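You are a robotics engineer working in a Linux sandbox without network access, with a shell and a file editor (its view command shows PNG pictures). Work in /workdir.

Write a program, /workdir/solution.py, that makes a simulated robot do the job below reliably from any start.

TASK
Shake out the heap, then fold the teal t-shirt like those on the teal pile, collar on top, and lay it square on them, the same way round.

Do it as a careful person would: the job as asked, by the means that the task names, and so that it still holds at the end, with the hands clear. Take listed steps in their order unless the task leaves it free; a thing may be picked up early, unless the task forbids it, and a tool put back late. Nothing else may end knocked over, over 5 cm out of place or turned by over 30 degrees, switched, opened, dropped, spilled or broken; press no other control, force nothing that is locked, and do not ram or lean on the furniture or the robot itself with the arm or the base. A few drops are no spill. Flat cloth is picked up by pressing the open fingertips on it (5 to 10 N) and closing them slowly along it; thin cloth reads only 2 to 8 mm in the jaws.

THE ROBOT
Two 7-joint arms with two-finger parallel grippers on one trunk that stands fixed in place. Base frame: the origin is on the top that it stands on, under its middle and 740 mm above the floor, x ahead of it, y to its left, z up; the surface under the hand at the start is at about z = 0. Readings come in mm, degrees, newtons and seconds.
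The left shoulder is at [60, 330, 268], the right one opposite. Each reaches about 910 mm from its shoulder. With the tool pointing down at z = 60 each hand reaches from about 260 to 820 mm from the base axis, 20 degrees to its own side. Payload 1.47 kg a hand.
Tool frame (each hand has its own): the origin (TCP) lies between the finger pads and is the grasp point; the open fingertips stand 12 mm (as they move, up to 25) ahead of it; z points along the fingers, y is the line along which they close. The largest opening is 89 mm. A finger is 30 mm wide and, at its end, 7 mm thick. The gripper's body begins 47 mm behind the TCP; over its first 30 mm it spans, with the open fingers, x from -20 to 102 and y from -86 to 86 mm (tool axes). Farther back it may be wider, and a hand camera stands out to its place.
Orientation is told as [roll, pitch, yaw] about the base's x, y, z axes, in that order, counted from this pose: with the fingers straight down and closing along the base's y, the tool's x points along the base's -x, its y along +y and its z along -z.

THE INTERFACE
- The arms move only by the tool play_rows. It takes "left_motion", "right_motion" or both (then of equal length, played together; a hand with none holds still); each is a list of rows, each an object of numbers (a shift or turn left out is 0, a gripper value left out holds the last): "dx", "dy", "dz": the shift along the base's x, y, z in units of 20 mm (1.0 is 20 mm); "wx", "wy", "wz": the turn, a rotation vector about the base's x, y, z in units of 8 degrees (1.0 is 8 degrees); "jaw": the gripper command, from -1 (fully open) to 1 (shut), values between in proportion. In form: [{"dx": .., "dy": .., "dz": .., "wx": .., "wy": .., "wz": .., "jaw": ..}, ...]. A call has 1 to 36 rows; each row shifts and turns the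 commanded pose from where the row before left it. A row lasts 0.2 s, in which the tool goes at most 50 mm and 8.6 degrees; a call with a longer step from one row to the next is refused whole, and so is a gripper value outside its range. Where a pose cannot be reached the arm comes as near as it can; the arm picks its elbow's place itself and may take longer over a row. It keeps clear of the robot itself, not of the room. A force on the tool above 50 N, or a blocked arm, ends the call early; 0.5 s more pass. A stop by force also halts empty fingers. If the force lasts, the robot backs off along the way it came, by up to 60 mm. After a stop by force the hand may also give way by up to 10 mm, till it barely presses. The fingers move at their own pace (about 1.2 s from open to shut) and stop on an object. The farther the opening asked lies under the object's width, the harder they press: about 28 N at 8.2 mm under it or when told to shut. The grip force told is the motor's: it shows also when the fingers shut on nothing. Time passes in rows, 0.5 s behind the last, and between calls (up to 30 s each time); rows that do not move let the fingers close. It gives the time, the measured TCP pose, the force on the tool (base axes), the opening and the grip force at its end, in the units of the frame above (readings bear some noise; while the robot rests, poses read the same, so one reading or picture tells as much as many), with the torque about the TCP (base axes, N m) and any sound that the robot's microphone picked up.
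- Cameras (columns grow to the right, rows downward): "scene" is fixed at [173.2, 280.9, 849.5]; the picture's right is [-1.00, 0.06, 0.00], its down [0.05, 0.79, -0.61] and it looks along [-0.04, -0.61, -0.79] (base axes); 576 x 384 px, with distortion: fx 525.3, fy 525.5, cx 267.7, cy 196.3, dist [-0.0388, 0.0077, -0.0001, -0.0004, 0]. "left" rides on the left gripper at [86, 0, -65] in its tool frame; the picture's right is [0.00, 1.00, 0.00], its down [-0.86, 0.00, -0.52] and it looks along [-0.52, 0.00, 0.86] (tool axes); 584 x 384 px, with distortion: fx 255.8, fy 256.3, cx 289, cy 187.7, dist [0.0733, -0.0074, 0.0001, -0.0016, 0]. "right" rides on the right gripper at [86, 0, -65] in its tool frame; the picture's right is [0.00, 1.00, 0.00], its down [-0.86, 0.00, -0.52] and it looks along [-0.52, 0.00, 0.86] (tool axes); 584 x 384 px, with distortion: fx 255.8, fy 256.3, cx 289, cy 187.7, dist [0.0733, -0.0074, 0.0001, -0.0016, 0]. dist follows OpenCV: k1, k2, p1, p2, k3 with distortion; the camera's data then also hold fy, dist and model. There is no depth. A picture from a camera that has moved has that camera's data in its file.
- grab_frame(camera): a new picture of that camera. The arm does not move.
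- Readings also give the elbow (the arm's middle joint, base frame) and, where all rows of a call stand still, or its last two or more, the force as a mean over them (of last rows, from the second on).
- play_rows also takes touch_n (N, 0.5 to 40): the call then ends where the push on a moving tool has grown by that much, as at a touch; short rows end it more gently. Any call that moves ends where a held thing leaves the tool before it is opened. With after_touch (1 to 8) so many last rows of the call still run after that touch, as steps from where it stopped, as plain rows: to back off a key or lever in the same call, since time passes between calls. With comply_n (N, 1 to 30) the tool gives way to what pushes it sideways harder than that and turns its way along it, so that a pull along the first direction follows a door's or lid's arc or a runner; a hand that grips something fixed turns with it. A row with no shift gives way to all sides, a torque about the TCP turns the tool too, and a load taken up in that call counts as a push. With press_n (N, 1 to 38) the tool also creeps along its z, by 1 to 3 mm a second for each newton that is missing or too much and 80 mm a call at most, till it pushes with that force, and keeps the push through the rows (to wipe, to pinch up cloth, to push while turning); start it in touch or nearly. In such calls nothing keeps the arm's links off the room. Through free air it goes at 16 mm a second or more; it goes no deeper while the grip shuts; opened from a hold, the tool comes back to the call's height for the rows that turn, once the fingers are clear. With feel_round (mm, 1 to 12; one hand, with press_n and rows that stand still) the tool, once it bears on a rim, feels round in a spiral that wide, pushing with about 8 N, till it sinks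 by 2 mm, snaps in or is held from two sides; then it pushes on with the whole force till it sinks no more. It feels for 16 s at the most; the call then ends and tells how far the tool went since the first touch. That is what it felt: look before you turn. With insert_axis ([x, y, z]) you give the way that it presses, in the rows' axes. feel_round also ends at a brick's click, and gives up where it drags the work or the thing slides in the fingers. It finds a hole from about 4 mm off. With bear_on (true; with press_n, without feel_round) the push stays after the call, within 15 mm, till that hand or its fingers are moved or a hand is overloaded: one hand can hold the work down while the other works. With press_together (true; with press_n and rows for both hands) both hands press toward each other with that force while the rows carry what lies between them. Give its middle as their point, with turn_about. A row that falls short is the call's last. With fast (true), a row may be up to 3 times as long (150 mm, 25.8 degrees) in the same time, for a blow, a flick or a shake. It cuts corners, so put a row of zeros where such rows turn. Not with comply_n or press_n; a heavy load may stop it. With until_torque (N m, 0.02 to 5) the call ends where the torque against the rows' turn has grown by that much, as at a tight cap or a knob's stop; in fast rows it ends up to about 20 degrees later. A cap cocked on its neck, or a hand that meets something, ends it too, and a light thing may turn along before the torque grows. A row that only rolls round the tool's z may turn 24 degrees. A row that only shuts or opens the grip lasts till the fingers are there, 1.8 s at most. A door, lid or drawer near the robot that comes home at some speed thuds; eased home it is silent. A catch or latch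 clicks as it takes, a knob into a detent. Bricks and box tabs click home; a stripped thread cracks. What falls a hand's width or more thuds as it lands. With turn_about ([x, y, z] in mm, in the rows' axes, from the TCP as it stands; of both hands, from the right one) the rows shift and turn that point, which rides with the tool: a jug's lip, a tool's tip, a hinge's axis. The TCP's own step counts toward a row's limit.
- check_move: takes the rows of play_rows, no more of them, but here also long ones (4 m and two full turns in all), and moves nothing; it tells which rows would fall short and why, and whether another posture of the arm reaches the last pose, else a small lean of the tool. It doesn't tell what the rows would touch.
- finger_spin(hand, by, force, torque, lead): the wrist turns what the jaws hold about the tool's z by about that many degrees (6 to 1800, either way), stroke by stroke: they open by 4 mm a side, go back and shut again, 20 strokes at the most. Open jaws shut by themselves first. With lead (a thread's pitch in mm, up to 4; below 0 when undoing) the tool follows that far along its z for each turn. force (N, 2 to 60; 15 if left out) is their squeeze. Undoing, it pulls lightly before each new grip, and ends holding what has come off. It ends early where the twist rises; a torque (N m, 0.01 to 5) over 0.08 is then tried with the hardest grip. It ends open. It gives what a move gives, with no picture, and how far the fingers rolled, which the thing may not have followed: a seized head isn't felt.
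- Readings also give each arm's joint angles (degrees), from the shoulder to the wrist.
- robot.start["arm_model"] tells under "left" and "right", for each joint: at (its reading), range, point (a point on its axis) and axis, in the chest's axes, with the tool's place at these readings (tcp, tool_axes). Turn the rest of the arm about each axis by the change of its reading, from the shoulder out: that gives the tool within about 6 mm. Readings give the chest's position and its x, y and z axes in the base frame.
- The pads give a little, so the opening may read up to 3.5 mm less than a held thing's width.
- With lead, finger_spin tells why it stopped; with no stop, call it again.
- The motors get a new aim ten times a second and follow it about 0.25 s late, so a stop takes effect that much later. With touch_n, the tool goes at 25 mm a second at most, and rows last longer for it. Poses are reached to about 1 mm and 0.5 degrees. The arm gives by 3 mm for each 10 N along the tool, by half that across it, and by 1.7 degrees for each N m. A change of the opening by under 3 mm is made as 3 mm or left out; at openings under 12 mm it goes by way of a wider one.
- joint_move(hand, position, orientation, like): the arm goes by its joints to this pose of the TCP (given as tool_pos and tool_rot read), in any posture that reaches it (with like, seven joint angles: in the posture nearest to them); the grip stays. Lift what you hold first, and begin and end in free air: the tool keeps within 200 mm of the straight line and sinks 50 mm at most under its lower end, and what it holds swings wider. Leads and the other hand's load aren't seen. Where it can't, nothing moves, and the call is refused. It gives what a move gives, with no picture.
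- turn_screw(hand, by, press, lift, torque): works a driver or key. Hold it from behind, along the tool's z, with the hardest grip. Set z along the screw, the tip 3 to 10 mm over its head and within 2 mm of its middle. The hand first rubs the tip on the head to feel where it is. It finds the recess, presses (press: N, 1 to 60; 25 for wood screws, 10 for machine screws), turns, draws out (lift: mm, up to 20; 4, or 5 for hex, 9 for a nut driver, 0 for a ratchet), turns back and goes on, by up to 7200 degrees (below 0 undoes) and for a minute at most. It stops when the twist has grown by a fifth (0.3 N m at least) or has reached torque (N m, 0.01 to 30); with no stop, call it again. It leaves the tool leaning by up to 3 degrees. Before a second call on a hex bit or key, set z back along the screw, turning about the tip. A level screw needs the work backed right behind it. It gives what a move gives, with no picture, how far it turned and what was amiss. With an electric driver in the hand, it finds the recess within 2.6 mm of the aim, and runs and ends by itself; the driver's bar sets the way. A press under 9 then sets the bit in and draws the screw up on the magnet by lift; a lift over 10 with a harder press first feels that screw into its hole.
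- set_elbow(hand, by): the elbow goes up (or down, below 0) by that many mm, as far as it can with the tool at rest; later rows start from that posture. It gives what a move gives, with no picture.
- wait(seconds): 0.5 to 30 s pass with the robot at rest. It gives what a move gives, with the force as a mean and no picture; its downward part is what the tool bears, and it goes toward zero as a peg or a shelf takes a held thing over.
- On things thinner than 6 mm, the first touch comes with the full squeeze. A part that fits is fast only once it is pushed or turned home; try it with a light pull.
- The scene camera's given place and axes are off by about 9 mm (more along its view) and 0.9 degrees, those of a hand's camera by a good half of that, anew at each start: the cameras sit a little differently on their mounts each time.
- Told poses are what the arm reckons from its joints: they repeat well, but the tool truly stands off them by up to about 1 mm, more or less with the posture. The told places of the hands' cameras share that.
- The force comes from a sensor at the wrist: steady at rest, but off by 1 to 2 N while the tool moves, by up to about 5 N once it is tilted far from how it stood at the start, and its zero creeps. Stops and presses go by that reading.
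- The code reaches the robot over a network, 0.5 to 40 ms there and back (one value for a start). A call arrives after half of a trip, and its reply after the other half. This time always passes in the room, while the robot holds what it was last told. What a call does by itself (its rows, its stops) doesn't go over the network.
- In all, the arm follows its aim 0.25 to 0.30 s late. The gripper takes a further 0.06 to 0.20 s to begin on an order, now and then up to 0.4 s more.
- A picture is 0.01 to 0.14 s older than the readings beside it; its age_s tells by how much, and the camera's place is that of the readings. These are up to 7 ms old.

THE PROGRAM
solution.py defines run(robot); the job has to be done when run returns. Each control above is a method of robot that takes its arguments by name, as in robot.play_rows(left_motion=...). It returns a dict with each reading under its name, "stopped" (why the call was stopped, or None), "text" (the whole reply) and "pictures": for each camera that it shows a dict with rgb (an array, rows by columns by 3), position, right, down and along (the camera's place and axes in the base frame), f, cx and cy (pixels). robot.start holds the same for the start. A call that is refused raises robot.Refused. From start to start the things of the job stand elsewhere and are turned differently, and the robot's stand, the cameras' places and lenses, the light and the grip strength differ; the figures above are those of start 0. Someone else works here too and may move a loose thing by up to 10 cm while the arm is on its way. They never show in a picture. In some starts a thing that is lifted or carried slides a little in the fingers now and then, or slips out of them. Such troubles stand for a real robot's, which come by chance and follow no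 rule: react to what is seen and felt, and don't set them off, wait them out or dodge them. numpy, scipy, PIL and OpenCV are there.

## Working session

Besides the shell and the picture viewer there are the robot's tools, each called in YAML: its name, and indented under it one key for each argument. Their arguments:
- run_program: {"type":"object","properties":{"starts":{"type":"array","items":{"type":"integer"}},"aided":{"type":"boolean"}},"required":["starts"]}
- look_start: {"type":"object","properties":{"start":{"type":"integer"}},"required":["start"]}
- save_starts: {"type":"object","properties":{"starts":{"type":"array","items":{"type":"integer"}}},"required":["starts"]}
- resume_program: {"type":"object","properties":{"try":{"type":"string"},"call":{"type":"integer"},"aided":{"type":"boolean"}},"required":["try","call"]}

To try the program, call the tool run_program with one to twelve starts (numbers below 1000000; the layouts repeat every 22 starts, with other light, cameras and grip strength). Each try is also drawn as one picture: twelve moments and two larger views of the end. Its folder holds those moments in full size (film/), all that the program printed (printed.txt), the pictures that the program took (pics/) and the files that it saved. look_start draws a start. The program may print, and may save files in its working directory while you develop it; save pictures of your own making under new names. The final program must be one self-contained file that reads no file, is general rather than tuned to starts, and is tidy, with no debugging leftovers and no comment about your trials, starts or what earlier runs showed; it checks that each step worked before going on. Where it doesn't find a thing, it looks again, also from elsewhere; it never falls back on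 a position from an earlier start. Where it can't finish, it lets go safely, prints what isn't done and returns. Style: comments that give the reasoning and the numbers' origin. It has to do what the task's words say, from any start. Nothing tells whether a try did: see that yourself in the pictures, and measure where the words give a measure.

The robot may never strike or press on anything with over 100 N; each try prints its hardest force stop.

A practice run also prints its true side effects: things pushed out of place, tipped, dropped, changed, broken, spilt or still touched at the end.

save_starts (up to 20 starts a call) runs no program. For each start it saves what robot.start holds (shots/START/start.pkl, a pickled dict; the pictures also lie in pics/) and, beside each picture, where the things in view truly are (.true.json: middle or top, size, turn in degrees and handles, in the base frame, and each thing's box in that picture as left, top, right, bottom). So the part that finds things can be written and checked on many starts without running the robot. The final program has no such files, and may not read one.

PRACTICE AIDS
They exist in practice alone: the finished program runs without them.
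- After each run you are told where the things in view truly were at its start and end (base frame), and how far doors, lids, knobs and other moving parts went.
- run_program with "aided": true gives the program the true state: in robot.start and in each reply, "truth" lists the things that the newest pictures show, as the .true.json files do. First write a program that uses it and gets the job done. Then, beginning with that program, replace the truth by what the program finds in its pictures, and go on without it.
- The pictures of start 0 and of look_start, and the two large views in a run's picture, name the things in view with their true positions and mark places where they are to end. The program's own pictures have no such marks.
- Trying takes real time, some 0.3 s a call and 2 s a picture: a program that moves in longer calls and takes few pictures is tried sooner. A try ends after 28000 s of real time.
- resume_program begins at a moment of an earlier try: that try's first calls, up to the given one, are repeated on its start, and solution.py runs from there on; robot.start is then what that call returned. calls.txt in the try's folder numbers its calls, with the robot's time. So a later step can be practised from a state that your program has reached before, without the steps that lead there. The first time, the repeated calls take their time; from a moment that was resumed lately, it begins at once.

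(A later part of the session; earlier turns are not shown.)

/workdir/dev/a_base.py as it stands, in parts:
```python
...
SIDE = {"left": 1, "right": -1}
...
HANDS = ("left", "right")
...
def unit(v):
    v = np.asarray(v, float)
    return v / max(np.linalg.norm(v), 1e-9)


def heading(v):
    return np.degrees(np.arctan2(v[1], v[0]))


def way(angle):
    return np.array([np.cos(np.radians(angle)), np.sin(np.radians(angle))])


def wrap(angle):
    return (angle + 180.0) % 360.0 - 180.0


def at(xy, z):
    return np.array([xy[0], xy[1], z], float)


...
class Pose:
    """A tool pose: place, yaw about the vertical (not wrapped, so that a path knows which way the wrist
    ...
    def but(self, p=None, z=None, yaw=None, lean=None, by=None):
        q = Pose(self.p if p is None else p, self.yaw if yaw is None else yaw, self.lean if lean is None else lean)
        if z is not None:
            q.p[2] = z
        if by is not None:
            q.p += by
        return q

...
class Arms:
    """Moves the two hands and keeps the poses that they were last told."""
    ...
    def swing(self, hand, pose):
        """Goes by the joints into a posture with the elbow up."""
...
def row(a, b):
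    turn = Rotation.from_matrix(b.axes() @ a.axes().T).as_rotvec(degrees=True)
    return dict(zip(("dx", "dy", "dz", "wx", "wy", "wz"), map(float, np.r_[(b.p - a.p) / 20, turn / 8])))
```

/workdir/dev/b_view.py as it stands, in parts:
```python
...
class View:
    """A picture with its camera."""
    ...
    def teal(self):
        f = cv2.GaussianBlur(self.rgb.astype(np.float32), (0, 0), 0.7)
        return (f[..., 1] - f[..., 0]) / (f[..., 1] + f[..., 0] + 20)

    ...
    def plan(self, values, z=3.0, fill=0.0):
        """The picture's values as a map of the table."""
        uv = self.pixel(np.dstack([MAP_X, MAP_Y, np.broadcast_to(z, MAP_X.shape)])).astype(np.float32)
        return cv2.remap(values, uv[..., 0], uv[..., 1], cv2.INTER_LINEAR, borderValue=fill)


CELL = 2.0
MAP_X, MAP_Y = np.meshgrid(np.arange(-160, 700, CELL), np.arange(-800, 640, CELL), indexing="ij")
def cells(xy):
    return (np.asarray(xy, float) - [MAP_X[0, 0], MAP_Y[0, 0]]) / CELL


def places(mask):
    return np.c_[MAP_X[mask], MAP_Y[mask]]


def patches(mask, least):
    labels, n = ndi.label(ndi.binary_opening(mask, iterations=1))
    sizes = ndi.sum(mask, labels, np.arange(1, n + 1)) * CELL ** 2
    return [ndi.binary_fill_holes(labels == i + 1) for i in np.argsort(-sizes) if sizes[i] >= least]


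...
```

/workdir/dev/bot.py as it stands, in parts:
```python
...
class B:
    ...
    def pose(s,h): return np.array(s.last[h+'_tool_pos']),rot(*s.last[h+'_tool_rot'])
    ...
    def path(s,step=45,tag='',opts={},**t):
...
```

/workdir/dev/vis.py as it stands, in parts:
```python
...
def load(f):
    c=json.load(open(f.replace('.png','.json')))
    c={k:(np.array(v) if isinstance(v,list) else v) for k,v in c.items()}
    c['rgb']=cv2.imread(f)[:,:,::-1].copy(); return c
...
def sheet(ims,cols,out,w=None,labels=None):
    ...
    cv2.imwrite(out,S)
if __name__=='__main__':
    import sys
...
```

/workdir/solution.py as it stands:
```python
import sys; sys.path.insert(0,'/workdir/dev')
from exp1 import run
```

View /workdir/pics/a.png

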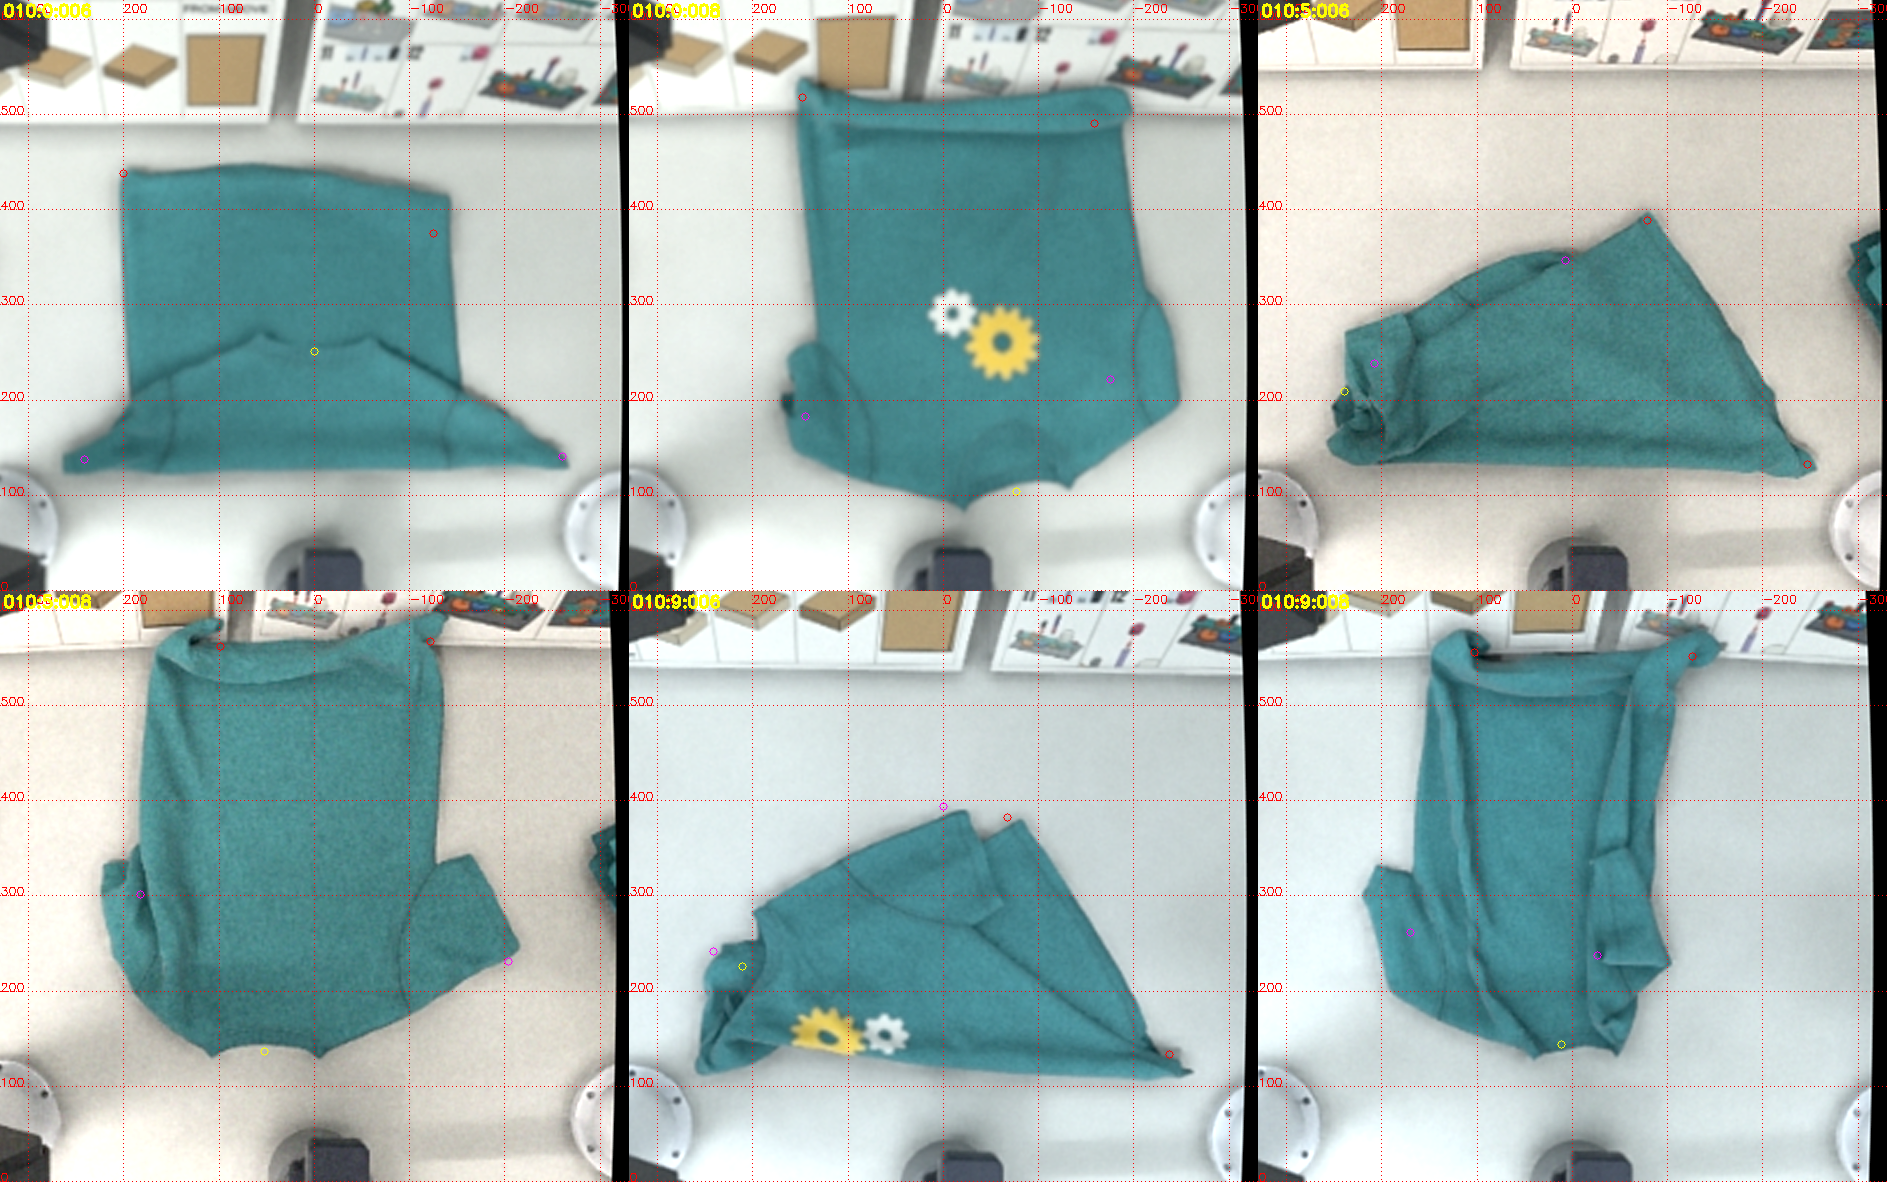

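```bash
cd /workdir; grep -B3 -A1 '!!' runs/010_start2/log.txt | cut -c1-330; echo ======; grep -B3 -A1 '!!' runs/010_start3/log.txt | cut -c1-330; echo =====; grep -B3 -A1 '!!' runs/010_start5/log.txt | cut -c1-330; for s in 0 2 3 5 9 16; do echo $s; grep -A2 press_n runs/010_start$s/log.txt | grep -v '^--' | grep -v 'gap 88' | cut -c1-150; done
```

```text
[436|81.4] play 23 {'touch_n': 1.5}
     l <[300. 225. 518.] 90 [-0.  0.]> F [0.0, -1.2, -0.3] gap 4.5 28.1 [-13, -31, 19, 93, 10, 116, -82]
     r <[ 299. -227.  517.] -90 [-0. -0.]> F [0.0, 1.2, -0.4] gap 6.4 12.5 [-34, -36, 27, 92, 18, 120, -93]
  !!  ["stopped in row 11 (left hand): the force on the tool changed by as much as was asked; the commanded pose now lies on the row's line, as far along as the tool got"]
[441|82.2] play 1 {}
--
[574|104.8] play 17 {}
     l <[186. 180. 123.] 92 [-3.  1.]> F [2.6, -6.8, 0.3] gap 9.2 26.7 [35, -54, 16, 174, 16, 62, -52]
     r <[240.  11. 131.] -42 [1. 8.]> F [-2.1, 5.9, -0.2] gap 6.7 21.7 [53, -12, 8, 150, 9, 35, -84]
  !!  ['stops so far: 1, the hardest at 55 N', 'stopped in row 6 (left hand): the force on the tool passed its limit at 55 N (the readings are from after the stop) (hand on the other arm); the commanded pose is now the measured one']
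[584|106.2] play 22 {'touch_n': 1.5}
     l <[186. 180. 123.] 92 [-3.  0.]> F [2.7, -4.0, 0.0] gap 9.2 27.2 [44, -54, 5, 175, 6, 61, -44]
     r <[237.  12. 129.] -43 [0. 6.]> F [-2.8, 3.7, -0.3] gap 6.7 21.5 [53, -11, 9, 148, 7, 38, -80]
  !!  ['stops so far: 1, the hardest at 55 N', "stopped in row 2 (right hand): the force on the tool changed by as much as was asked; the commanded pose now lies on the row's line, as far along as the tool got"]
[591|107.0] play 1 {}
     l <[185. 176. 120.] 93 [-4. -1.]> F [4.6, 9.6, -0.1] gap 9.2 26.5 [44, -52, 4, 175, 8, 59, -44]
     r <[237.  14. 126.] -42 [0. 7.]> F [-4.4, -9.8, -0.2] gap 6.7 21.4 [53, -11, 9, 149, 8, 36, -82]
  !!  ['stops so far: 1, the hardest at 55 N']
[613|109.0] play 7 {'fast': True}
     l <[185. 175. 119.] 93 [-3.  1.]> F [4.6, 1.9, -3.0] gap 8.7 26.8 [44, -50, 6, 174, 7, 60, -43]
     r <[237.  18. 130.] -43 [0. 7.]> F [-4.7, -2.0, 2.5] gap 6.4 21.6 [51, -10, 11, 148, 8, 37, -81]
  !!  ['stops so far: 1, the hardest at 55 N']
look 7 [[257.0, 17.0, 85.0], [192.0, 209.0, 91.0], [180.0, 194.0, 89.0], [163.0, -144.0, 1.0]] neck [266.0, -30.0, 86.0] 0.23
[664|115.4] play 29 {}
     l <[448. 175.  77.] 92 [-1.  1.]> F [-1.1, 1.8, -0.5] gap 8.7 26.8 [40, 6, -18, 138, 2, 37, -68]
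     r <[452.  17.  80.] -44 [-0. -0.]> F [0.4, -2.2, 0.8] gap 6.4 21.2 [40, 22, 2, 115, -1, 44, -94]
  !!  ['stops so far: 1, the hardest at 55 N']
[672|116.8] play 1 {}
     l <[447. 175.  77.] 93 [-0.  0.]> F [-1.3, 2.4, -0.2] gap 50.1 0.0 [40, 5, -18, 139, 2, 37, -67]
     r <[452.  17.  80.] -44 [-0. -0.]> F [0.4, -2.6, 0.3] gap 50.4 0.0 [40, 22, 2, 115, -1, 44, -93]
  !!  ['stops so far: 1, the hardest at 55 N']
[678|120.3] play 14 {}
     l <[288. 172. 539.] 90 [ -0. -30.]> F [0.5, -0.4, 0.0] gap 87.9 0.1 [44, -40, -17, 104, 16, 98, -56]
     r <[ 333. -403.  400.] -91 [-0. 20.]> F [-0.5, 0.3, 0.2] gap 88.5 0.0 [18, -37, -31, 117, 1, 99, -96]
  !!  ['stops so far: 1, the hardest at 55 N']
look 8 [[448.0, 1.0, 11.0], [461.0, 213.0, 28.0], [437.0, 198.0, 34.0], [204.0, -33.0, 1.0]] neck [445.0, -30.0, 50.0] 0.26
======
[425|81.1] play 22 {'touch_n': 1.5}
     l <[299. 268. 519.] 90 [-0.  0.]> F [-0.2, -1.1, -0.2] gap 4.8 5.7 [8, -31, 3, 95, 2, 116, -78]
     r <[ 300. -268.  518.] -90 [-0. -0.]> F [-0.2, 1.1, -0.5] gap 4.0 27.7 [-32, -35, 22, 94, 14, 119, -97]
  !!  ["stopped in row 12 (left hand): the force on the tool changed by as much as was asked; the commanded pose now lies on the row's line, as far along as the tool got"]
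[433|82.6] play 1 {}
--
[503|94.5] play 13 {}
     l <[151. 260.  41.] 90 [-10.  15.]> F [3.1, -2.1, -1.9] gap 88.0 0.1 [78, -55, -54, 181, -47, 70, -14]
     r <[ 151. -260.   42.] -90 [-10. -15.]> F [2.3, 2.4, -2.5] gap 88.0 0.1 [79, -55, -54, 181, -48, 71, -13]
  !!  ["left hand out of reach, approached as far as the arm can: row 1 (row 1: the arm would meet the robot's body; short by 39.0 mm and 0.0 degrees)", "right hand out of reach, approached as far as the arm can: row 1 (row 1: the arm would meet the robot's body; short by 39.0 mm and 0.0 degrees)"]
look 6 [[333.0, -46.0, 1.0], [130.0, -275.0, 10.0], [464.0, -119.0, 6.0], [117.0, 278.0, 9.0]] neck [368.0, 147.0, 2.0] 0.68
=====
[444|72.4] play 22 {'touch_n': 1.5}
     l <[299. 223. 518.] 90 [0. 0.]> F [0.4, -0.6, -0.4] gap 6.1 15.8 [18, -28, 4, 94, 2, 115, -68]
     r <[ 299. -223.  516.] -90 [-0.  0.]> F [0.0, 0.7, -0.3] gap 4.3 25.7 [-34, -36, 27, 93, 18, 120, -92]
  !!  ["stopped in row 7 (right hand): the force on the tool changed by as much as was asked; the commanded pose now lies on the row's line, as far along as the tool got"]
[449|73.1] play 1 {}
--
[566|100.1] play 22 {'touch_n': 1.5}
     l <[299. 128. 518.] 90 [ 0. -0.]> F [-0.1, -1.4, -0.1] gap 4.1 26.3 [18, -21, 14, 87, 6, 113, -56]
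     r <[ 300. -128.  519.] -90 [-0. -0.]> F [0.1, 1.5, -0.1] gap 4.1 25.6 [35, -20, 3, 87, 1, 113, -51]
  !!  ["stopped in row 4 (right hand): the force on the tool changed by as much as was asked; the commanded pose now lies on the row's line, as far along as the tool got"]
[570|100.9] play 1 {}
0
[75|32.1] play 4 {'press_n': 5}
     l <[156.  -6.  28.] 135 [-0. -0.]> F [-0.8, -0.3, 5.7] gap 6.4 23.0 [-16, -47, 96, 148, 68, 52, -19]
[227|53.9] play 4 {'press_n': 5}
     l <[300. 282. 169.] 90 [  0. -15.]> F [0.0, -0.1, -0.3] gap 6.0 21.9 [-7, -45, 6, 164, 22, 63, -103]
     r <[247. -76.  25.] -121 [-0.  0.]> F [-0.9, -0.4, 3.7] gap 5.6 5.5 [-28, -64, 91, 154, 79, 67, -58]
[371|75.3] play 4 {'press_n': 5}
     l <[294. 104.  30.] 74 [0. 0.]> F [0.0, -0.2, -0.6] gap 4.8 28.1 [-30, -6, 76, 158, 13, 24, -71]
     r <[ 299. -281.  168.] -90 [ 0. 15.]> F [-0.1, 0.0, -0.2] gap 5.6 5.5 [-26, -49, 24, 163, 35, 70, -115]
[540|107.3] play 4 {'press_n': 5}
     l <[424. 183.  27.] 43 [-0. -0.]> F [-0.8, -1.0, 4.1] gap 4.8 3.6 [36, 9, -14, 145, 6, 26, -119]
     r <[ 372. -102.   30.] -78 [0. 0.]> F [0.2, 1.4, 5.2] gap 6.0 10.1 [96, 14, -56, 146, 26, 28, -85]
2
[93|33.9] play 4 {'press_n': 5}
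     l <[125. -55.  29.] 38 [-0.  0.]> F [0.4, -0.8, 5.5] gap 6.7 17.8 [-27, -27, 112, 142, 45, 36, -95]
[237|54.8] play 4 {'press_n': 5}
     l <[268. 280. 168.] 90 [ -0. -15.]> F [0.2, -0.2, -0.1] gap 6.4 16.3 [-6, -55, 4, 169, 20, 69, -102]
     r <[332. -77.  27.] -63 [0. 0.]> F [-1.0, 0.2, 5.0] gap 6.7 12.7 [-56, -32, 104, 145, 54, 40, -113]
[393|75.5] play 4 {'press_n': 5}
     l <[268.  86.  25.] 109 [-0. -0.]> F [-0.8, -1.0, 4.0] gap 4.5 27.7 [-35, -25, 94, 156, 51, 33, -59]
     r <[ 268. -281.  168.] -90 [-1. 15.]> F [-0.2, 0.5, 0.2] gap 6.4 11.7 [-27, -58, 23, 167, 35, 77, -116]
[558|103.1] play 4 {'press_n': 5}
     l <[185. 169.  35.] 86 [1. 9.]> F [3.2, -0.8, 4.9] gap 9.5 27.9 [32, -26, 33, 175, 14, 36, -45]
     r <[251.  19.  31.] -13 [-0.  1.]> F [-2.1, 1.0, 4.8] gap 7.3 23.4 [51, 9, 10, 145, -2, 26, -105]
3
[86|32.6] play 4 {'press_n': 5}
     l <[ 159. -157.   30.] 108 [-0. -0.]> F [-0.5, 0.5, 4.5] gap 8.4 26.0 [-48, -40, 123, 119, 48, 47, -26]
[228|50.6] play 4 {'press_n': 5}
     l <[300. 280. 167.] 90 [ -0. -15.]> F [-0.7, -0.7, -0.1] gap 7.9 25.6 [-6, -45, 6, 165, 21, 63, -103]
     r <[274. -64.  28.] -103 [0. 0.]> F [-0.4, -0.3, 4.7] gap 4.0 27.6 [-36, -51, 94, 149, 71, 55, -75]
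[388|75.2] play 4 {'press_n': 5}
     l <[244. 162.  28.] 120 [-0. -0.]> F [-0.1, -0.7, 4.9] gap 4.8 5.9 [7, -18, 45, 172, 32, 25, -39]
     r <[ 299. -280.  168.] -90 [-0. 15.]> F [0.3, 0.5, -0.1] gap 4.0 27.5 [-26, -48, 24, 163, 34, 70, -114]
5
[81|28.6] play 4 {'press_n': 5}
     l <[145.  58.  32.] 155 [-0. -0.]> F [-0.7, -0.4, 6.0] gap 8.7 25.7 [18, -16, 63, 165, 34, 26, 24]
[268|47.2] play 4 {'press_n': 5}
     l <[299. 282. 168.] 90 [  0. -15.]> F [-0.3, 0.2, -0.4] gap 8.1 24.6 [16, -48, -18, 166, 2, 60, -87]
     r <[346. 135.  28.] -88 [0. 0.]> F [0.5, -1.0, 5.4] gap 4.9 25.6 [-68, -56, 115, 106, 60, 60, -70]
[408|67.5] play 4 {'press_n': 5}
     l <[306. 120.  32.] 118 [0. 0.]> F [-0.7, -0.3, 5.7] gap 6.7 17.9 [13, -2, 28, 159, 2, 23, -23]
     r <[ 298. -281.  166.] -90 [-0. 15.]> F [-0.2, -0.2, 0.0] gap 4.3 26.1 [-28, -49, 26, 163, 36, 71, -116]
[538|94.7] play 4 {'press_n': 5}
     l <[367. -76.  27.] 169 [ 0. -0.]> F [-0.5, 0.4, 5.2] gap 4.1 26.2 [38, 26, 15, 120, -12, 35, 50]
     r <[ 138. -228.   29.] -110 [ -8. -24.]> F [0.0, -0.4, 4.9] gap 4.1 25.9 [29, -25, 38, 175, 14, 51, -21]
9
[76|31.7] play 4 {'press_n': 5}
     l <[156. -55.  29.] 107 [-0. -0.]> F [-0.4, 0.3, 5.6] gap 8.1 27.8 [-27, -38, 106, 140, 57, 44, -38]
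[230|50.0] play 4 {'press_n': 5}
     l <[300. 281. 168.] 90 [  0. -15.]> F [0.2, -0.1, -0.3] gap 7.6 26.7 [-8, -46, 7, 165, 22, 63, -104]
     r <[267. -77.  28.] -116 [0. 0.]> F [-0.8, 0.4, 5.1] gap 4.3 28.1 [-33, -58, 92, 152, 76, 62, -65]
[364|71.1] play 4 {'press_n': 5}
     l <[336. 121.  32.] 63 [ 0. -0.]> F [0.5, -0.6, 5.5] gap 6.5 19.5 [-19, 2, 56, 155, -5, 23, -76]
     r <[ 299. -280.  168.] -90 [ 0. 15.]> F [0.2, 0.0, 0.3] gap 4.1 27.6 [-27, -49, 24, 163, 35, 70, -115]
[525|101.7] play 4 {'press_n': 5}
     l <[361. -63.  28.] 169 [0. 0.]> F [-0.1, -0.2, 4.1] gap 4.1 27.9 [31, 25, 21, 122, -16, 35, 53]
     r <[ 132. -216.   29.] -88 [  1. -25.]> F [-0.1, 0.1, 8.4] gap 3.2 28.1 [40, -26, 39, 176, 10, 49, -28]
16
[98|31.6] play 4 {'press_n': 5}
     l <[124. -83.  38.] 41 [-0. -0.]> F [-0.4, -0.9, 5.5] gap 10.5 17.7 [-30, -30, 113, 137, 46, 40, -90]
[249|49.4] play 4 {'press_n': 5}
     l <[270. 282. 167.] 90 [ -0. -15.]> F [-0.1, -0.3, -0.4] gap 9.3 15.1 [-7, -55, 6, 169, 21, 68, -102]
     r <[368. 119.  28.] -31 [0. 0.]> F [0.2, 0.4, 5.2] gap 7.5 13.9 [-75, -50, 122, 108, 53, 54, -126]
[389|69.4] play 4 {'press_n': 5}
     l <[282.  84.  28.] 60 [0. 0.]> F [0.1, -0.4, 3.7] gap 8.1 12.0 [-35, -1, 83, 157, 0, 23, -72]
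     r <[ 268. -282.  167.] -90 [-0. 15.]> F [0.1, 0.0, 0.1] gap 6.9 12.3 [-26, -58, 22, 168, 34, 76, -115]
```

```bash
cd /workdir; python3 dev/orth.py '010:*:3,4' -c 4 -s 1.6 -x 50,520 -y -350,350
```

```text
(no output)
```

View /workdir/pics/a.png

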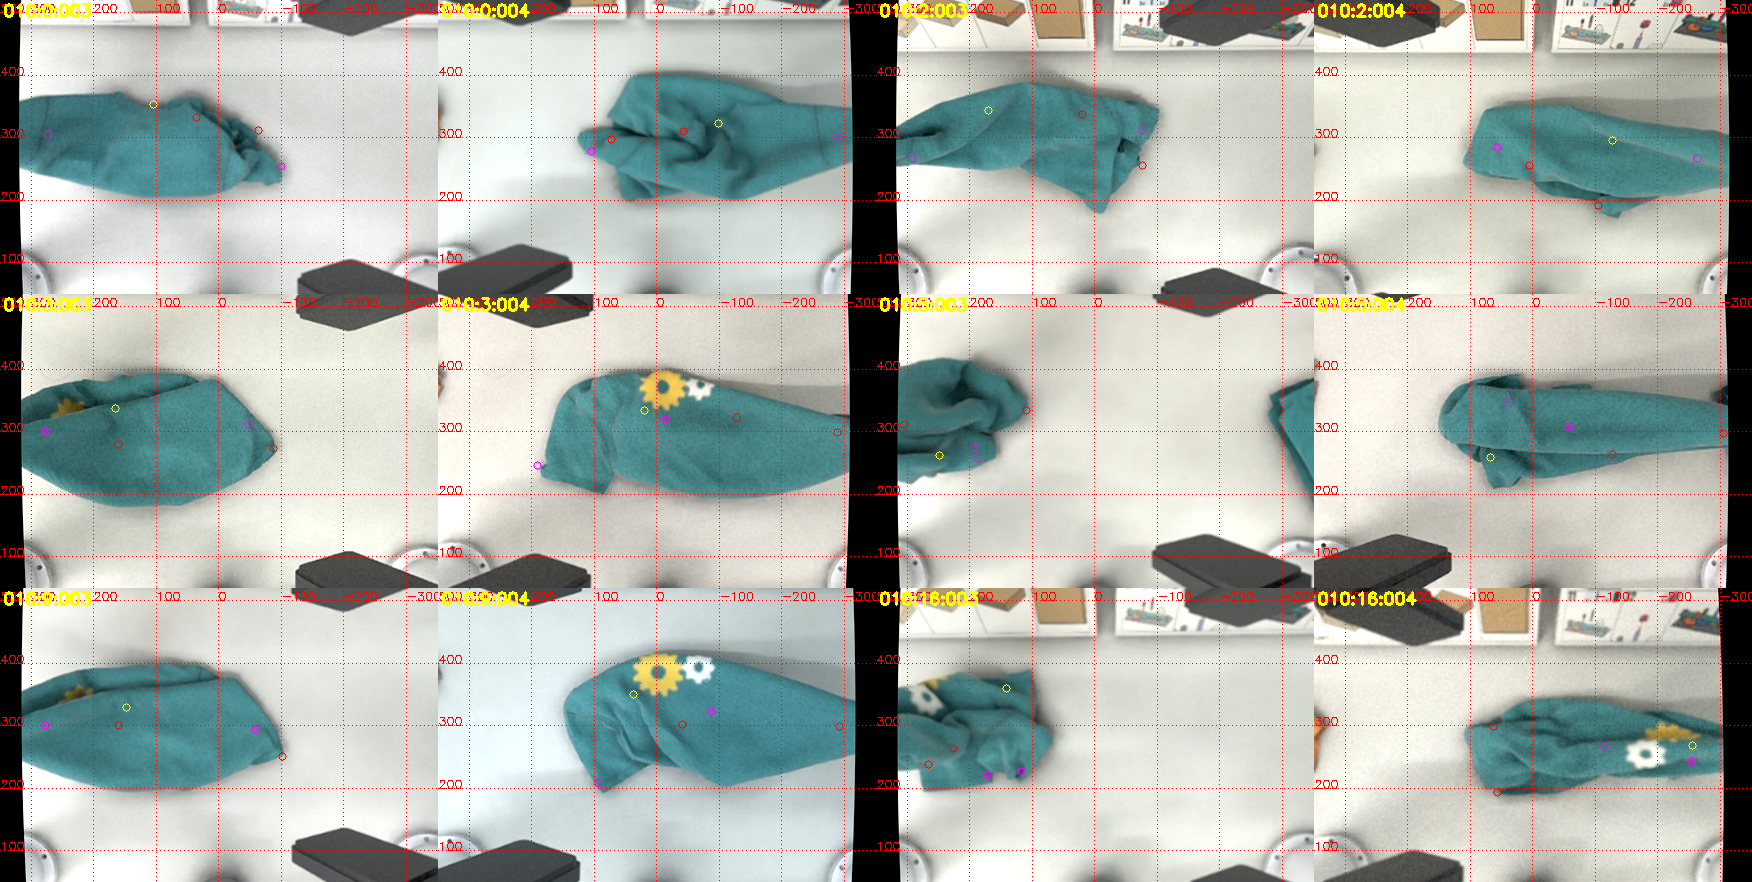

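```bash
cd /workdir; cat > dev/exp2.py <<'E'
import dbg,time
from b_view import *
note=dbg.note
FOOT={h:np.array([60.,330*SIDE[h]]) for h in HANDS}
def chk(A,paths,full=False):
    rows={h+'_motion':[row(a,b) for a,b in zip([A.pose[h]]+p,p)] for h,p in paths.items()}
    try: r=A.robot.check_move(**rows)
    except A.robot.Refused as e: return 'REF '+str(e)
    if full: note('keys',r)
    return r['text']
def run(robot):
    A=Arms(robot)
    A.swing('right',Pose([300,-230,400],-90)); A.swing('left',Pose([300,230,400],90))
    note(chk(A,{'left':[Pose([300,230,100],90)]},True))
    note(chk(A,{'left':[Pose([300,230,100],90),Pose([80,280,30],90),Pose([300,230,100],90)],'right':[A.pose['right']]*3},True))
    t=time.time()
    for (x,y) in ((150,255),(120,215),(90,200),(75,150),(120,250),(150,280),(180,275),(110,180)):
        p=np.array([x,y]); d=unit(FOOT['left']-p); out=[]
        for name,lean in [('0',0*d),('r15',15*d),('r25',25*d),('r35',35*d),('r45',45*d),('y20',(0,20)),('y30',(0,30)),('y40',(0,40)),('x30',(-30,0))]:
            g=Pose([x,y,28],90,lean)
            s=chk(A,{'left':[g.but(z=200,by=[80,0,0]),g,g.but(z=130),g.but(z=300,by=[100,0,0])]})
            out.append(name+(':ok' if 'short' not in s else ':NO'))
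        note(x,y,*out)
    note('t',time.time()-t)
    for off in (0,80):
      for yl,yr in ((170,-10),(170,-190),(-10,-10),(80,-100)):
        for l0,l1 in ((0,0),(20,0),(20,-20),(20,-35)):
            n0,f0,n1,f1=[np.array(p)+[off,0] for p in ((174,249),(336,220),(98,-175),(260,-204))]
            u=unit(n0-n1); L=[];R=[]
            L=[Pose(at(n0,200),yl,u*l0)];R=[Pose(at(f0,200),yr)]
            for s in np.linspace(0,1,9):
                z=28+170*np.sin(np.pi*s)**.7 if s<1 else 45
                L.append(Pose(at(n0+(n1-n0)*s,z),yl,u*(l0+(l1-l0)*s)));R.append(Pose(at(f0+(f1-f0)*s,z),yr))
            L.append(L[-1].but(z=200));R.append(R[-1].but(z=200))
            note(off,yl,yr,l0,l1,chk(A,{'left':L,'right':R})[:260])
E
echo "import sys; sys.path.insert(0,'/workdir/dev')
from exp2 import run" > solution.py
```

```text
(no output)
```

run_program:
  starts: [2]
  aided: true

```text
start 2: the program ran to its end; ended at 11 s after 108 calls; force stops 0; side effects: none; picture: runs/011_start2/film.png
truly, at the start (base frame, mm): teal t-shirt middle [120.0, -152.0, 35.0], its own corners (two of the hem, then the upper outer ends) [[145.0, -213.0, 1.0], [97.0, -162.0, 1.0], [130.0, -45.0, 1.0], [159.0, -128.0, 1.0]], the middle of its top edge [141.0, -137.0, 77.0], 17% lying open; towel middle [337.0, -28.0, 27.0], its own corners [[277.0, -28.0, 1.0], [339.0, -98.0, 19.0], [274.0, -50.0, 50.0], [343.0, 95.0, 1.0]], 22% lying open; winder leaflet middle [535.0, -243.0, 133.0], turned -90.0 degrees; box leaflet middle [535.0, 207.0, 133.0], turned -90.0 degrees; folded teal t-shirt middle [90.0, -528.0, 31.0], turned -88.0 degrees; folded teal t-shirt middle [99.0, -522.0, 10.0], turned -90.0 degrees
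truly, at the end (base frame, mm): teal t-shirt middle [120.0, -152.0, 35.0], its own corners (two of the hem, then the upper outer ends) [[145.0, -213.0, 1.0], [97.0, -162.0, 1.0], [130.0, -45.0, 1.0], [159.0, -128.0, 1.0]], the middle of its top edge [141.0, -137.0, 77.0], 17% lying open; winder leaflet middle [535.0, -243.0, 133.0], turned -90.0 degrees; box leaflet middle [535.0, 207.0, 133.0], turned -90.0 degrees; towel middle [337.0, -28.0, 27.0], its own corners [[277.0, -28.0, 1.0], [339.0, -98.0, 19.0], [274.0, -50.0, 50.0], [343.0, 95.0, 1.0]], 22% lying open
```

```bash
cd /workdir; cut -c1-700 runs/011_start2/log.txt
```

```text
[3|5.0] swing [ 23. -40.   0. 122.   0.  97. -67.]
     l <[388. -50. 296.] 0 [0. 0.]> F [0.0, 0.0, 0.0] gap 88.8 0.1 [45, 5, 4, 100, 0, 75, -130]
     r <[ 300. -230.  400.] -90 [-0.  0.]> F [-0.1, -0.2, 0.0] gap 88.8 0.1 [23, -40, 0, 122, 0, 97, -67]
[4|7.0] swing [ 23. -40.  -0. 122.  -0.  97. -67.]
     l <[300. 230. 400.] 90 [0. 0.]> F [-0.2, -0.5, 0.2] gap 88.8 0.0 [22, -40, 1, 122, 0, 97, -68]
     r <[ 300. -230.  400.] -90 [0. 0.]> F [-0.2, -0.1, -0.1] gap 88.8 0.0 [23, -40, 0, 122, 0, 97, -67]
# keys {'stopped': None, 'text': 'every row is in reach', 'every row is in reach': '', 'truth': [{'name': 'teal t-shirt', 'centre': [120.0, -152.0, 35.0], 'corners': [[5.0, -123.0, 3.0], [171.0, -238.0, 61.0], [216.0, -155.0, 33.0], [101.0, -29.0, 5.0]], 'top_z': 103.0, 'own_corners': [[145.0, -213.0, 1.0], [97.0, -162.0, 1.0], [130.0, -45.0, 1.0], [159.0, -128.0, 1.0]], 'lies_open': 0.17, 'neck': [141.0, -137.0, 77.0]}, {'name': 'winder leaflet', 'centre': [535.0, -243.0, 133.0], 'size': [420.0, 193.0, 265.0], 'yaw': -90.0, 'tilt': 0, 'foot_top_z': [0.0, 265.0]}, {'name': 'box leaflet', 'centre': [535.0, 207.0, 133.0], 'size': [420.0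, 193.0, 265.0], 'yaw': -90.0, 'tilt': 0, 'foot_top_z': [0
# every row is in reach
# keys {'stopped': None, 'text': 'left hand would fall short: row 2, 3 (row 2: joint 2, 4 at its end (1 is at the shoulder); short by 129.0 mm and 0.0 degrees; another posture of the arm reaches the last pose)', 'left hand would fall short': 'row 2, 3 (row 2: joint 2, 4 at its end (1 is at the shoulder); short by 129.0 mm and 0.0 degrees; another posture of the arm reaches the last pose)', 'truth': [{'name': 'teal t-shirt', 'centre': [120.0, -152.0, 35.0], 'corners': [[5.0, -123.0, 3.0], [171.0, -238.0, 61.0], [216.0, -155.0, 33.0], [101.0, -29.0, 5.0]], 'top_z': 103.0, 'own_corners': [[145.0, -213.0, 1.0], [97.0, -162.0, 1.0], [130.0, -45.0, 1.0], [159.0, -128.0, 1.0]], 'lies_open': 0.17, '
# left hand would fall short: row 2, 3 (row 2: joint 2, 4 at its end (1 is at the shoulder); short by 129.0 mm and 0.0 degrees; another posture of the arm reaches the last pose)
# 150 255 0:NO r15:NO r25:NO r35:NO r45:ok y20:NO y30:NO y40:NO x30:NO
# 120 215 0:NO r15:ok r25:ok r35:ok r45:ok y20:ok y30:ok y40:ok x30:ok
# 90 200 0:NO r15:ok r25:ok r35:ok r45:ok y20:ok y30:ok y40:ok x30:ok
# 75 150 0:ok r15:ok r25:ok r35:ok r45:ok y20:ok y30:ok y40:ok x30:ok
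# 120 250 0:NO r15:NO r25:NO r35:NO r45:NO y20:NO y30:NO y40:NO x30:NO
# 150 280 0:NO r15:NO r25:NO r35:NO r45:NO y20:NO y30:NO y40:NO x30:NO
# 180 275 0:NO r15:NO r25:NO r35:ok r45:ok y20:NO y30:NO y40:NO x30:NO
# 110 180 0:NO r15:ok r25:ok r35:ok r45:ok y20:ok y30:ok y40:ok x30:ok
# t 22.0
# 0 170 -10 0 0 left hand would fall short: row 2, 3, 9, 11 (row 2: joint 2, 4 at its end (1 is at the shoulder); short by 72.0 mm and 0.0 degrees; no clear posture reaches the last pose from here; it does with the tool turned by [-15.0, 3.0, 0.0] degrees about the base axes)
# 0 170 -10 20 0 left hand would fall short: row 11 (row 11: the arm would meet the other arm; short by 44.0 mm and 0.0 degrees; no clear posture reaches the last pose from here; it does with the tool turned by [-15.0, 3.0, 0.0] degrees about the base axes)
# 0 170 -10 20 -20 every row is in reach
# 0 170 -10 20 -35 every row is in reach
# 0 170 -190 0 0 left hand would fall short: row 2, 3, 9, 11 (row 2: joint 2, 4 at its end (1 is at the shoulder); short by 72.0 mm and 0.0 degrees; no clear posture reaches the last pose from here; it does with the tool turned by [-15.0, 3.0, 0.0] degrees about the base axes)
# 0 170 -190 20 0 left hand would fall short: row 11 (row 11: the arm would meet the other arm; short by 108.0 mm and 0.0 degrees; no clear posture reaches the last pose from here; it does with the tool turned by [-15.0, 3.0, 0.0] degrees about the base axes)
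# 0 170 -190 20 -20 left hand would fall short: row 11 (row 11: the arm would meet the other arm; short by 53.0 mm and 0.0 degrees; another posture of the arm reaches the last pose)
# 0 170 -190 20 -35 every row is in reach
# 0 -10 -10 0 0 left hand would fall short: row 1, 2, 3, 11 (row 1: the arm would meet the robot's body; short by 9.0 mm and 4.0 degrees; no clear posture reaches the last pose from here; it does with the tool turned by [-15.0, 3.0, 0.0] degrees about the base axes)
# 0 -10 -10 20 0 left hand would fall short: row 11 (row 11: the arm would meet the other arm; short by 42.0 mm and 0.0 degrees; no clear posture reaches the last pose from here; it does with the tool turned by [-15.0, 3.0, 0.0] degrees about the base axes)
# 0 -10 -10 20 -20 every row is in reach
# 0 -10 -10 20 -35 every row is in reach
# 0 80 -100 0 0 left hand would fall short: row 2, 3, 9, 10, 11 (row 2: the arm would meet the robot's body; short by 112.0 mm and 0.0 degrees; no clear posture reaches the last pose from here; it does with the tool turned by [-30.0, 5.0, 0.0] degrees about the base axes)
# 0 80 -100 20 0 left hand would fall short: row 10, 11 (row 10: the arm would meet the robot's body; short by 22.0 mm and 1.0 degrees; no clear posture reaches the last pose from here; it does with the tool turned by [-30.0, 5.0, 0.0] degrees about the base axes)
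# 0 80 -100 20 -20 left hand would fall short: row 11 (row 11: the arm would meet the other arm; short by 82.0 mm and 0.0 degrees; another posture of the arm reaches the last pose)
# 0 80 -100 20 -35 every row is in reach
# 80 170 -10 0 0 every row is in reach
# 80 170 -10 20 0 every row is in reach
# 80 170 -10 20 -20 every row is in reach
# 80 170 -10 20 -35 every row is in reach
# 80 170 -190 0 0 every row is in reach
# 80 170 -190 20 0 every row is in reach
# 80 170 -190 20 -20 every row is in reach
# 80 170 -190 20 -35 every row is in reach
# 80 -10 -10 0 0 every row is in reach
# 80 -10 -10 20 0 every row is in reach
# 80 -10 -10 20 -20 every row is in reach
# 80 -10 -10 20 -35 every row is in reach
# 80 80 -100 0 0 every row is in reach
# 80 80 -100 20 0 every row is in reach
# 80 80 -100 20 -20 every row is in reach
# 80 80 -100 20 -35 every row is in reach
```

```bash
cd /workdir; cat > dev/c_shape.py <<'E'
from b_view import *

# The flat shirt in its own axes: u across from the middle, v down from the neck's two points.
NECK, SHOULDER, CUFF_TOP, CUFF_LOW, ARMPIT, HEM = np.array([[57, 0], [150, 46], [264, 113], [214, 211], [173, 198], [173, 468.0]])
LENGTH = HEM[1]
MIDDLE = np.array([0.0, 215.0])


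def both_sides(half):
    half = np.array(half)
    return np.vstack([[0, 14], half, half[::-1] * [-1, 1]])


SHIRT = both_sides([NECK, SHOULDER, CUFF_TOP, CUFF_LOW, ARMPIT, HEM])
BODY = both_sides([NECK, SHOULDER, ARMPIT, HEM])


def rotation(angle):
    c, s = way(angle)
    return np.array([[c, -s], [s, c]])


def along(polygon, step=8.0):
    """Evenly spaced points on a polygon's edge."""
    ring = np.vstack([polygon, polygon[:1]])
    run = np.r_[0, np.cumsum(np.linalg.norm(np.diff(ring, axis=0), axis=1))]
    marks = np.arange(0, run[-1], step)
    return np.c_[np.interp(marks, run, ring[:, 0]), np.interp(marks, run, ring[:, 1])]


def depth_in(polygon, points):
    contour = polygon.astype(np.float32)
    return np.array([cv2.pointPolygonTest(contour, (float(u), float(v)), True) for u, v in np.atleast_2d(points)])


def drawn(polygon, shape=MAP_X.shape):
    """A polygon, given in cells, as a mask."""
    canvas = np.zeros(shape, np.uint8)
    return cv2.fillPoly(canvas, [np.round(polygon[:, ::-1] * 16).astype(np.int32)], 1, shift=4) > 0


def read(field, xy):
    return ndi.map_coordinates(field, cells(np.atleast_2d(xy)).T, order=1, mode="nearest")


def inside_by(mask):
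    """Distance from a mask's edge in mm, above 0 within it."""
    mask = mask.astype(np.uint8)
    inner, outer = (cv2.distanceTransform(m, cv2.DIST_L2, 5) for m in (mask, 1 - mask))
    return cv2.GaussianBlur(CELL * (inner - outer - (mask - 0.5)), (0, 0), 1)


class Lie:
    """How the shirt lies: flat but for one straight fold."""

    def __init__(self, turn, offset, x, y, facing):
        self.numbers = np.array([turn, offset, x, y, facing], float)
        self.turn, self.offset, self.origin, self.frame = rotation(turn), offset, np.array([x, y]), rotation(facing)

    def beyond(self, uv):
        """Shirt points in the fold's axes: how far from it (below 0 on the flap), how far along it."""
        return (np.atleast_2d(uv) - MIDDLE) @ self.turn.T + [self.offset, 0]

    def place(self, uv):
        q = self.beyond(uv)
        return np.c_[np.abs(q[:, 0]), q[:, 1]] @ self.frame.T + self.origin

    def covered(self, uv):
        """How deep each point lies within the part on the fold's other side."""
        return depth_in(SHIRT, (self.beyond(uv) * [-1, 1] - [self.offset, 0]) @ self.turn + MIDDLE)

    def mask(self):
        q = self.beyond(SHIRT)
        far = (MAP_X - self.origin[0]) * self.frame[0, 0] + (MAP_Y - self.origin[1]) * self.frame[1, 0] > 0
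        return far & (drawn(cells(q @ self.frame.T + self.origin)) | drawn(cells(q * [-1, 1] @ self.frame.T + self.origin)))


class Matcher:
    STEP, DEEP, WIDE = 8.0, 68, 84

    def __init__(self):
        self.lies, excess, self.due = [], [], []
        edge = along(SHIRT, 4)
        for turn in range(0, 360, 5):
            for offset in range(0, 290, 10):
                lie = Lie(turn, offset, 0, 0, 0)
                q = lie.beyond(edge)
                ends = q[np.abs(q[:, 0]) < 12, 1]
                if len(ends) and np.ptp(ends) > 180:
                    mid = (ends.max() + ends.min()) / 2
                    whole, body = (self.raster(lie.beyond(p) - [0, mid]) for p in (SHIRT, BODY))
                    due = 0.5 * (whole + body)
                    self.lies.append((turn, offset, mid))
                    excess.append((1 - whole - due).ravel())
                    self.due.append(due.sum())
        self.excess, self.due = np.array(excess, np.float32), np.array(self.due)

    def raster(self, q):
        fine = drawn(q / (self.STEP / 2) + [2 * self.DEEP - 0.5, self.WIDE - 0.5], (4 * self.DEEP, 2 * self.WIDE))
        fine = fine[2 * self.DEEP:] | fine[:2 * self.DEEP][::-1]
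        return fine.reshape(self.DEEP, 2, self.WIDE, 2).mean((1, 3))

    def fit(self, mask, left, right):
        origin, facing = (left + right) / 2, heading(left - right) - 90
        frame = rotation(facing)
        b, a = np.meshgrid(np.arange(-7, self.DEEP + 7) + 0.5, np.arange(-10, self.WIDE + 10) - self.WIDE / 2 + 0.5, indexing="ij")
        seen = read(ndi.uniform_filter(mask.astype(np.float32), 4), self.STEP * np.c_[b.ravel(), a.ravel()] @ frame.T + origin).reshape(b.shape)
        shifts = [(i, j) for i in range(15) for j in range(21)]
        windows = np.array([seen[i:i + self.DEEP, j:j + self.WIDE].ravel() for i, j in shifts], np.float32)
        cost = self.excess @ windows.T + self.due[:, None] + (seen.sum() - windows.sum(1))
        field, found = inside_by(mask), []
        turns = np.array(self.lies)[:, 0]
        for _ in range(4):
            k, s = np.unravel_index(cost.argmin(), cost.shape)
            turn, offset, mid = self.lies[k]
            shift = self.STEP * (np.array(shifts[s]) - [7, 10]) - [0, mid]
            lie = refined(Lie(turn, offset, *(origin + frame @ shift), facing), field)
            model = lie.mask()
            lie.match = (model & mask).sum() / (model | mask).sum()
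            lie.field = field
            found.append(lie)
            cost[np.abs(wrap(turns - turn)) <= 20] = np.inf
        return sorted(found, key=lambda lie: -lie.match)


def refined(lie, field):
    edge = along(SHIRT)
    for scale in (12, 5):
        free = edge[lie.covered(edge) < 0]
        q = lie.beyond(edge)
        ends = q[np.abs(q[:, 0]) < 8, 1]
        crease = np.c_[np.zeros(20), np.linspace(ends.min(), ends.max(), 20)] if len(ends) else np.zeros((0, 2))
        start = lie.numbers

        def miss(numbers):
            trial = Lie(*numbers)
            points = np.vstack([trial.place(free), crease @ trial.frame.T + trial.origin])
            return np.r_[read(field, points), 0.1 * (numbers - start)]

        lie = Lie(*least_squares(miss, start, loss="cauchy", f_scale=scale, x_scale=[1, 4, 4, 4, 1], diff_step=None, max_nfev=30).x)
    return lie
E
cat > dev/t_fit.py <<'E'
import sys,glob,pickle,time
sys.path.insert(0,'/workdir/dev')
from c_shape import *
import vis
t=time.time();M=Matcher();print(len(M.lies),time.time()-t)
def show(v,mask,lie,tr,z=3):
    im=np.dstack([v.plan(v.rgb[...,k].copy(),z) for k in (2,1,0)])
    im=np.clip(255*(im/max(60,np.percentile(im[im>0],85)*1.1))**.8,0,255).astype(np.uint8)
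    e=along(SHIRT,5)
    for p,q in zip(lie.place(e),lie.beyond(e)):
        cv2.circle(im,tuple(int(c) for c in cells(p)[::-1]),0,(0,0,255) if q[0]>0 else (255,0,255),-1)
    for q in tr or []:
        if q['name']=='teal t-shirt':
            for k,p in enumerate(q['own_corners']+[q['neck']]): cv2.circle(im,tuple(int(c) for c in cells(p[:2])[::-1]),3,[(0,0,255),(0,0,255),(255,0,255),(255,0,255),(0,255,255)][k],1)
    return im[90:360,230:570][::-1,::-1].copy()
if __name__=='__main__':
    ims=[];lab=[]
    for s in (0,2,5,9,16):
        raw,tr=pickle.load(open(f'/workdir/runs/010_start{s}/v006.pkl','rb')); v=View(raw)
        m=min(patches(v.plan(v.teal())>.22,20000),key=lambda m:np.linalg.norm(places(m).mean(0)-[250,0]))
        t=time.time(); L=M.fit(m,np.array([130,250.]),np.array([130,-250.])); print(s,time.time()-t,[(np.round(l.numbers),round(l.match,3)) for l in L])
        for l in L[:2]: ims.append(show(v,m,l,tr)); lab.append(f'{s} {l.match:.2f}')
    vis.sheet(ims,4,'/workdir/pics/a.png',w=450,labels=lab)
E
python3 dev/t_fit.py
```

```text
1630 1.2720978260040283
0 0.3472175598144531 [(array([273.,  63., 126.,  21.,  -0.]), np.float64(0.903)), (array([ 56.,  90., 129.,  25.,   1.]), np.float64(0.83)), (array([ 60.,  92., 129.,  14.,   1.]), np.float64(0.826)), (array([119.,  96., 127.,  45.,  -1.]), np.float64(0.783))]
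2 0.31644368171691895 [(array([ 98.,  24.,  62.,   3., -13.]), np.float64(0.659)), (array([190.,  19., 113.,  25.,   5.]), np.float64(0.646)), (array([82., 44., 52.,  9., -3.]), np.float64(0.635)), (array([-21., -28., 127., -63.,   0.]), np.float64(0.582))]
5 0.2698335647583008 [(array([221.,  -9., 118.,  31.,  -7.]), np.float64(0.842)), (array([139.,   8., 118.,  32.,  -7.]), np.float64(0.84)), (array([ -4.,  10., 135.,   0.,   0.]), np.float64(0.816)), (array([ 75.,  22., 116.,  16.,  -1.]), np.float64(0.801))]
9 0.25643396377563477 [(array([145.,  26., 107.,  28.,  -2.]), np.float64(0.81)), (array([214., -26., 106.,  27.,  -2.]), np.float64(0.808)), (array([134.,  21., 116.,  38.,  -2.]), np.float64(0.805)), (array([ 61.,  15., 102.,   3.,   2.]), np.float64(0.745))]
16 0.30978822708129883 [(array([201., -19., 116., -17.,   2.]), np.float64(0.577)), (array([ 86.,  44.,  72., -23.,   8.]), np.float64(0.572)), (array([ 14., -23., 118., -14.,   1.]), np.float64(0.571)), (array([121.,   9.,  63.,   4.,  -8.]), np.float64(0.556))]
```

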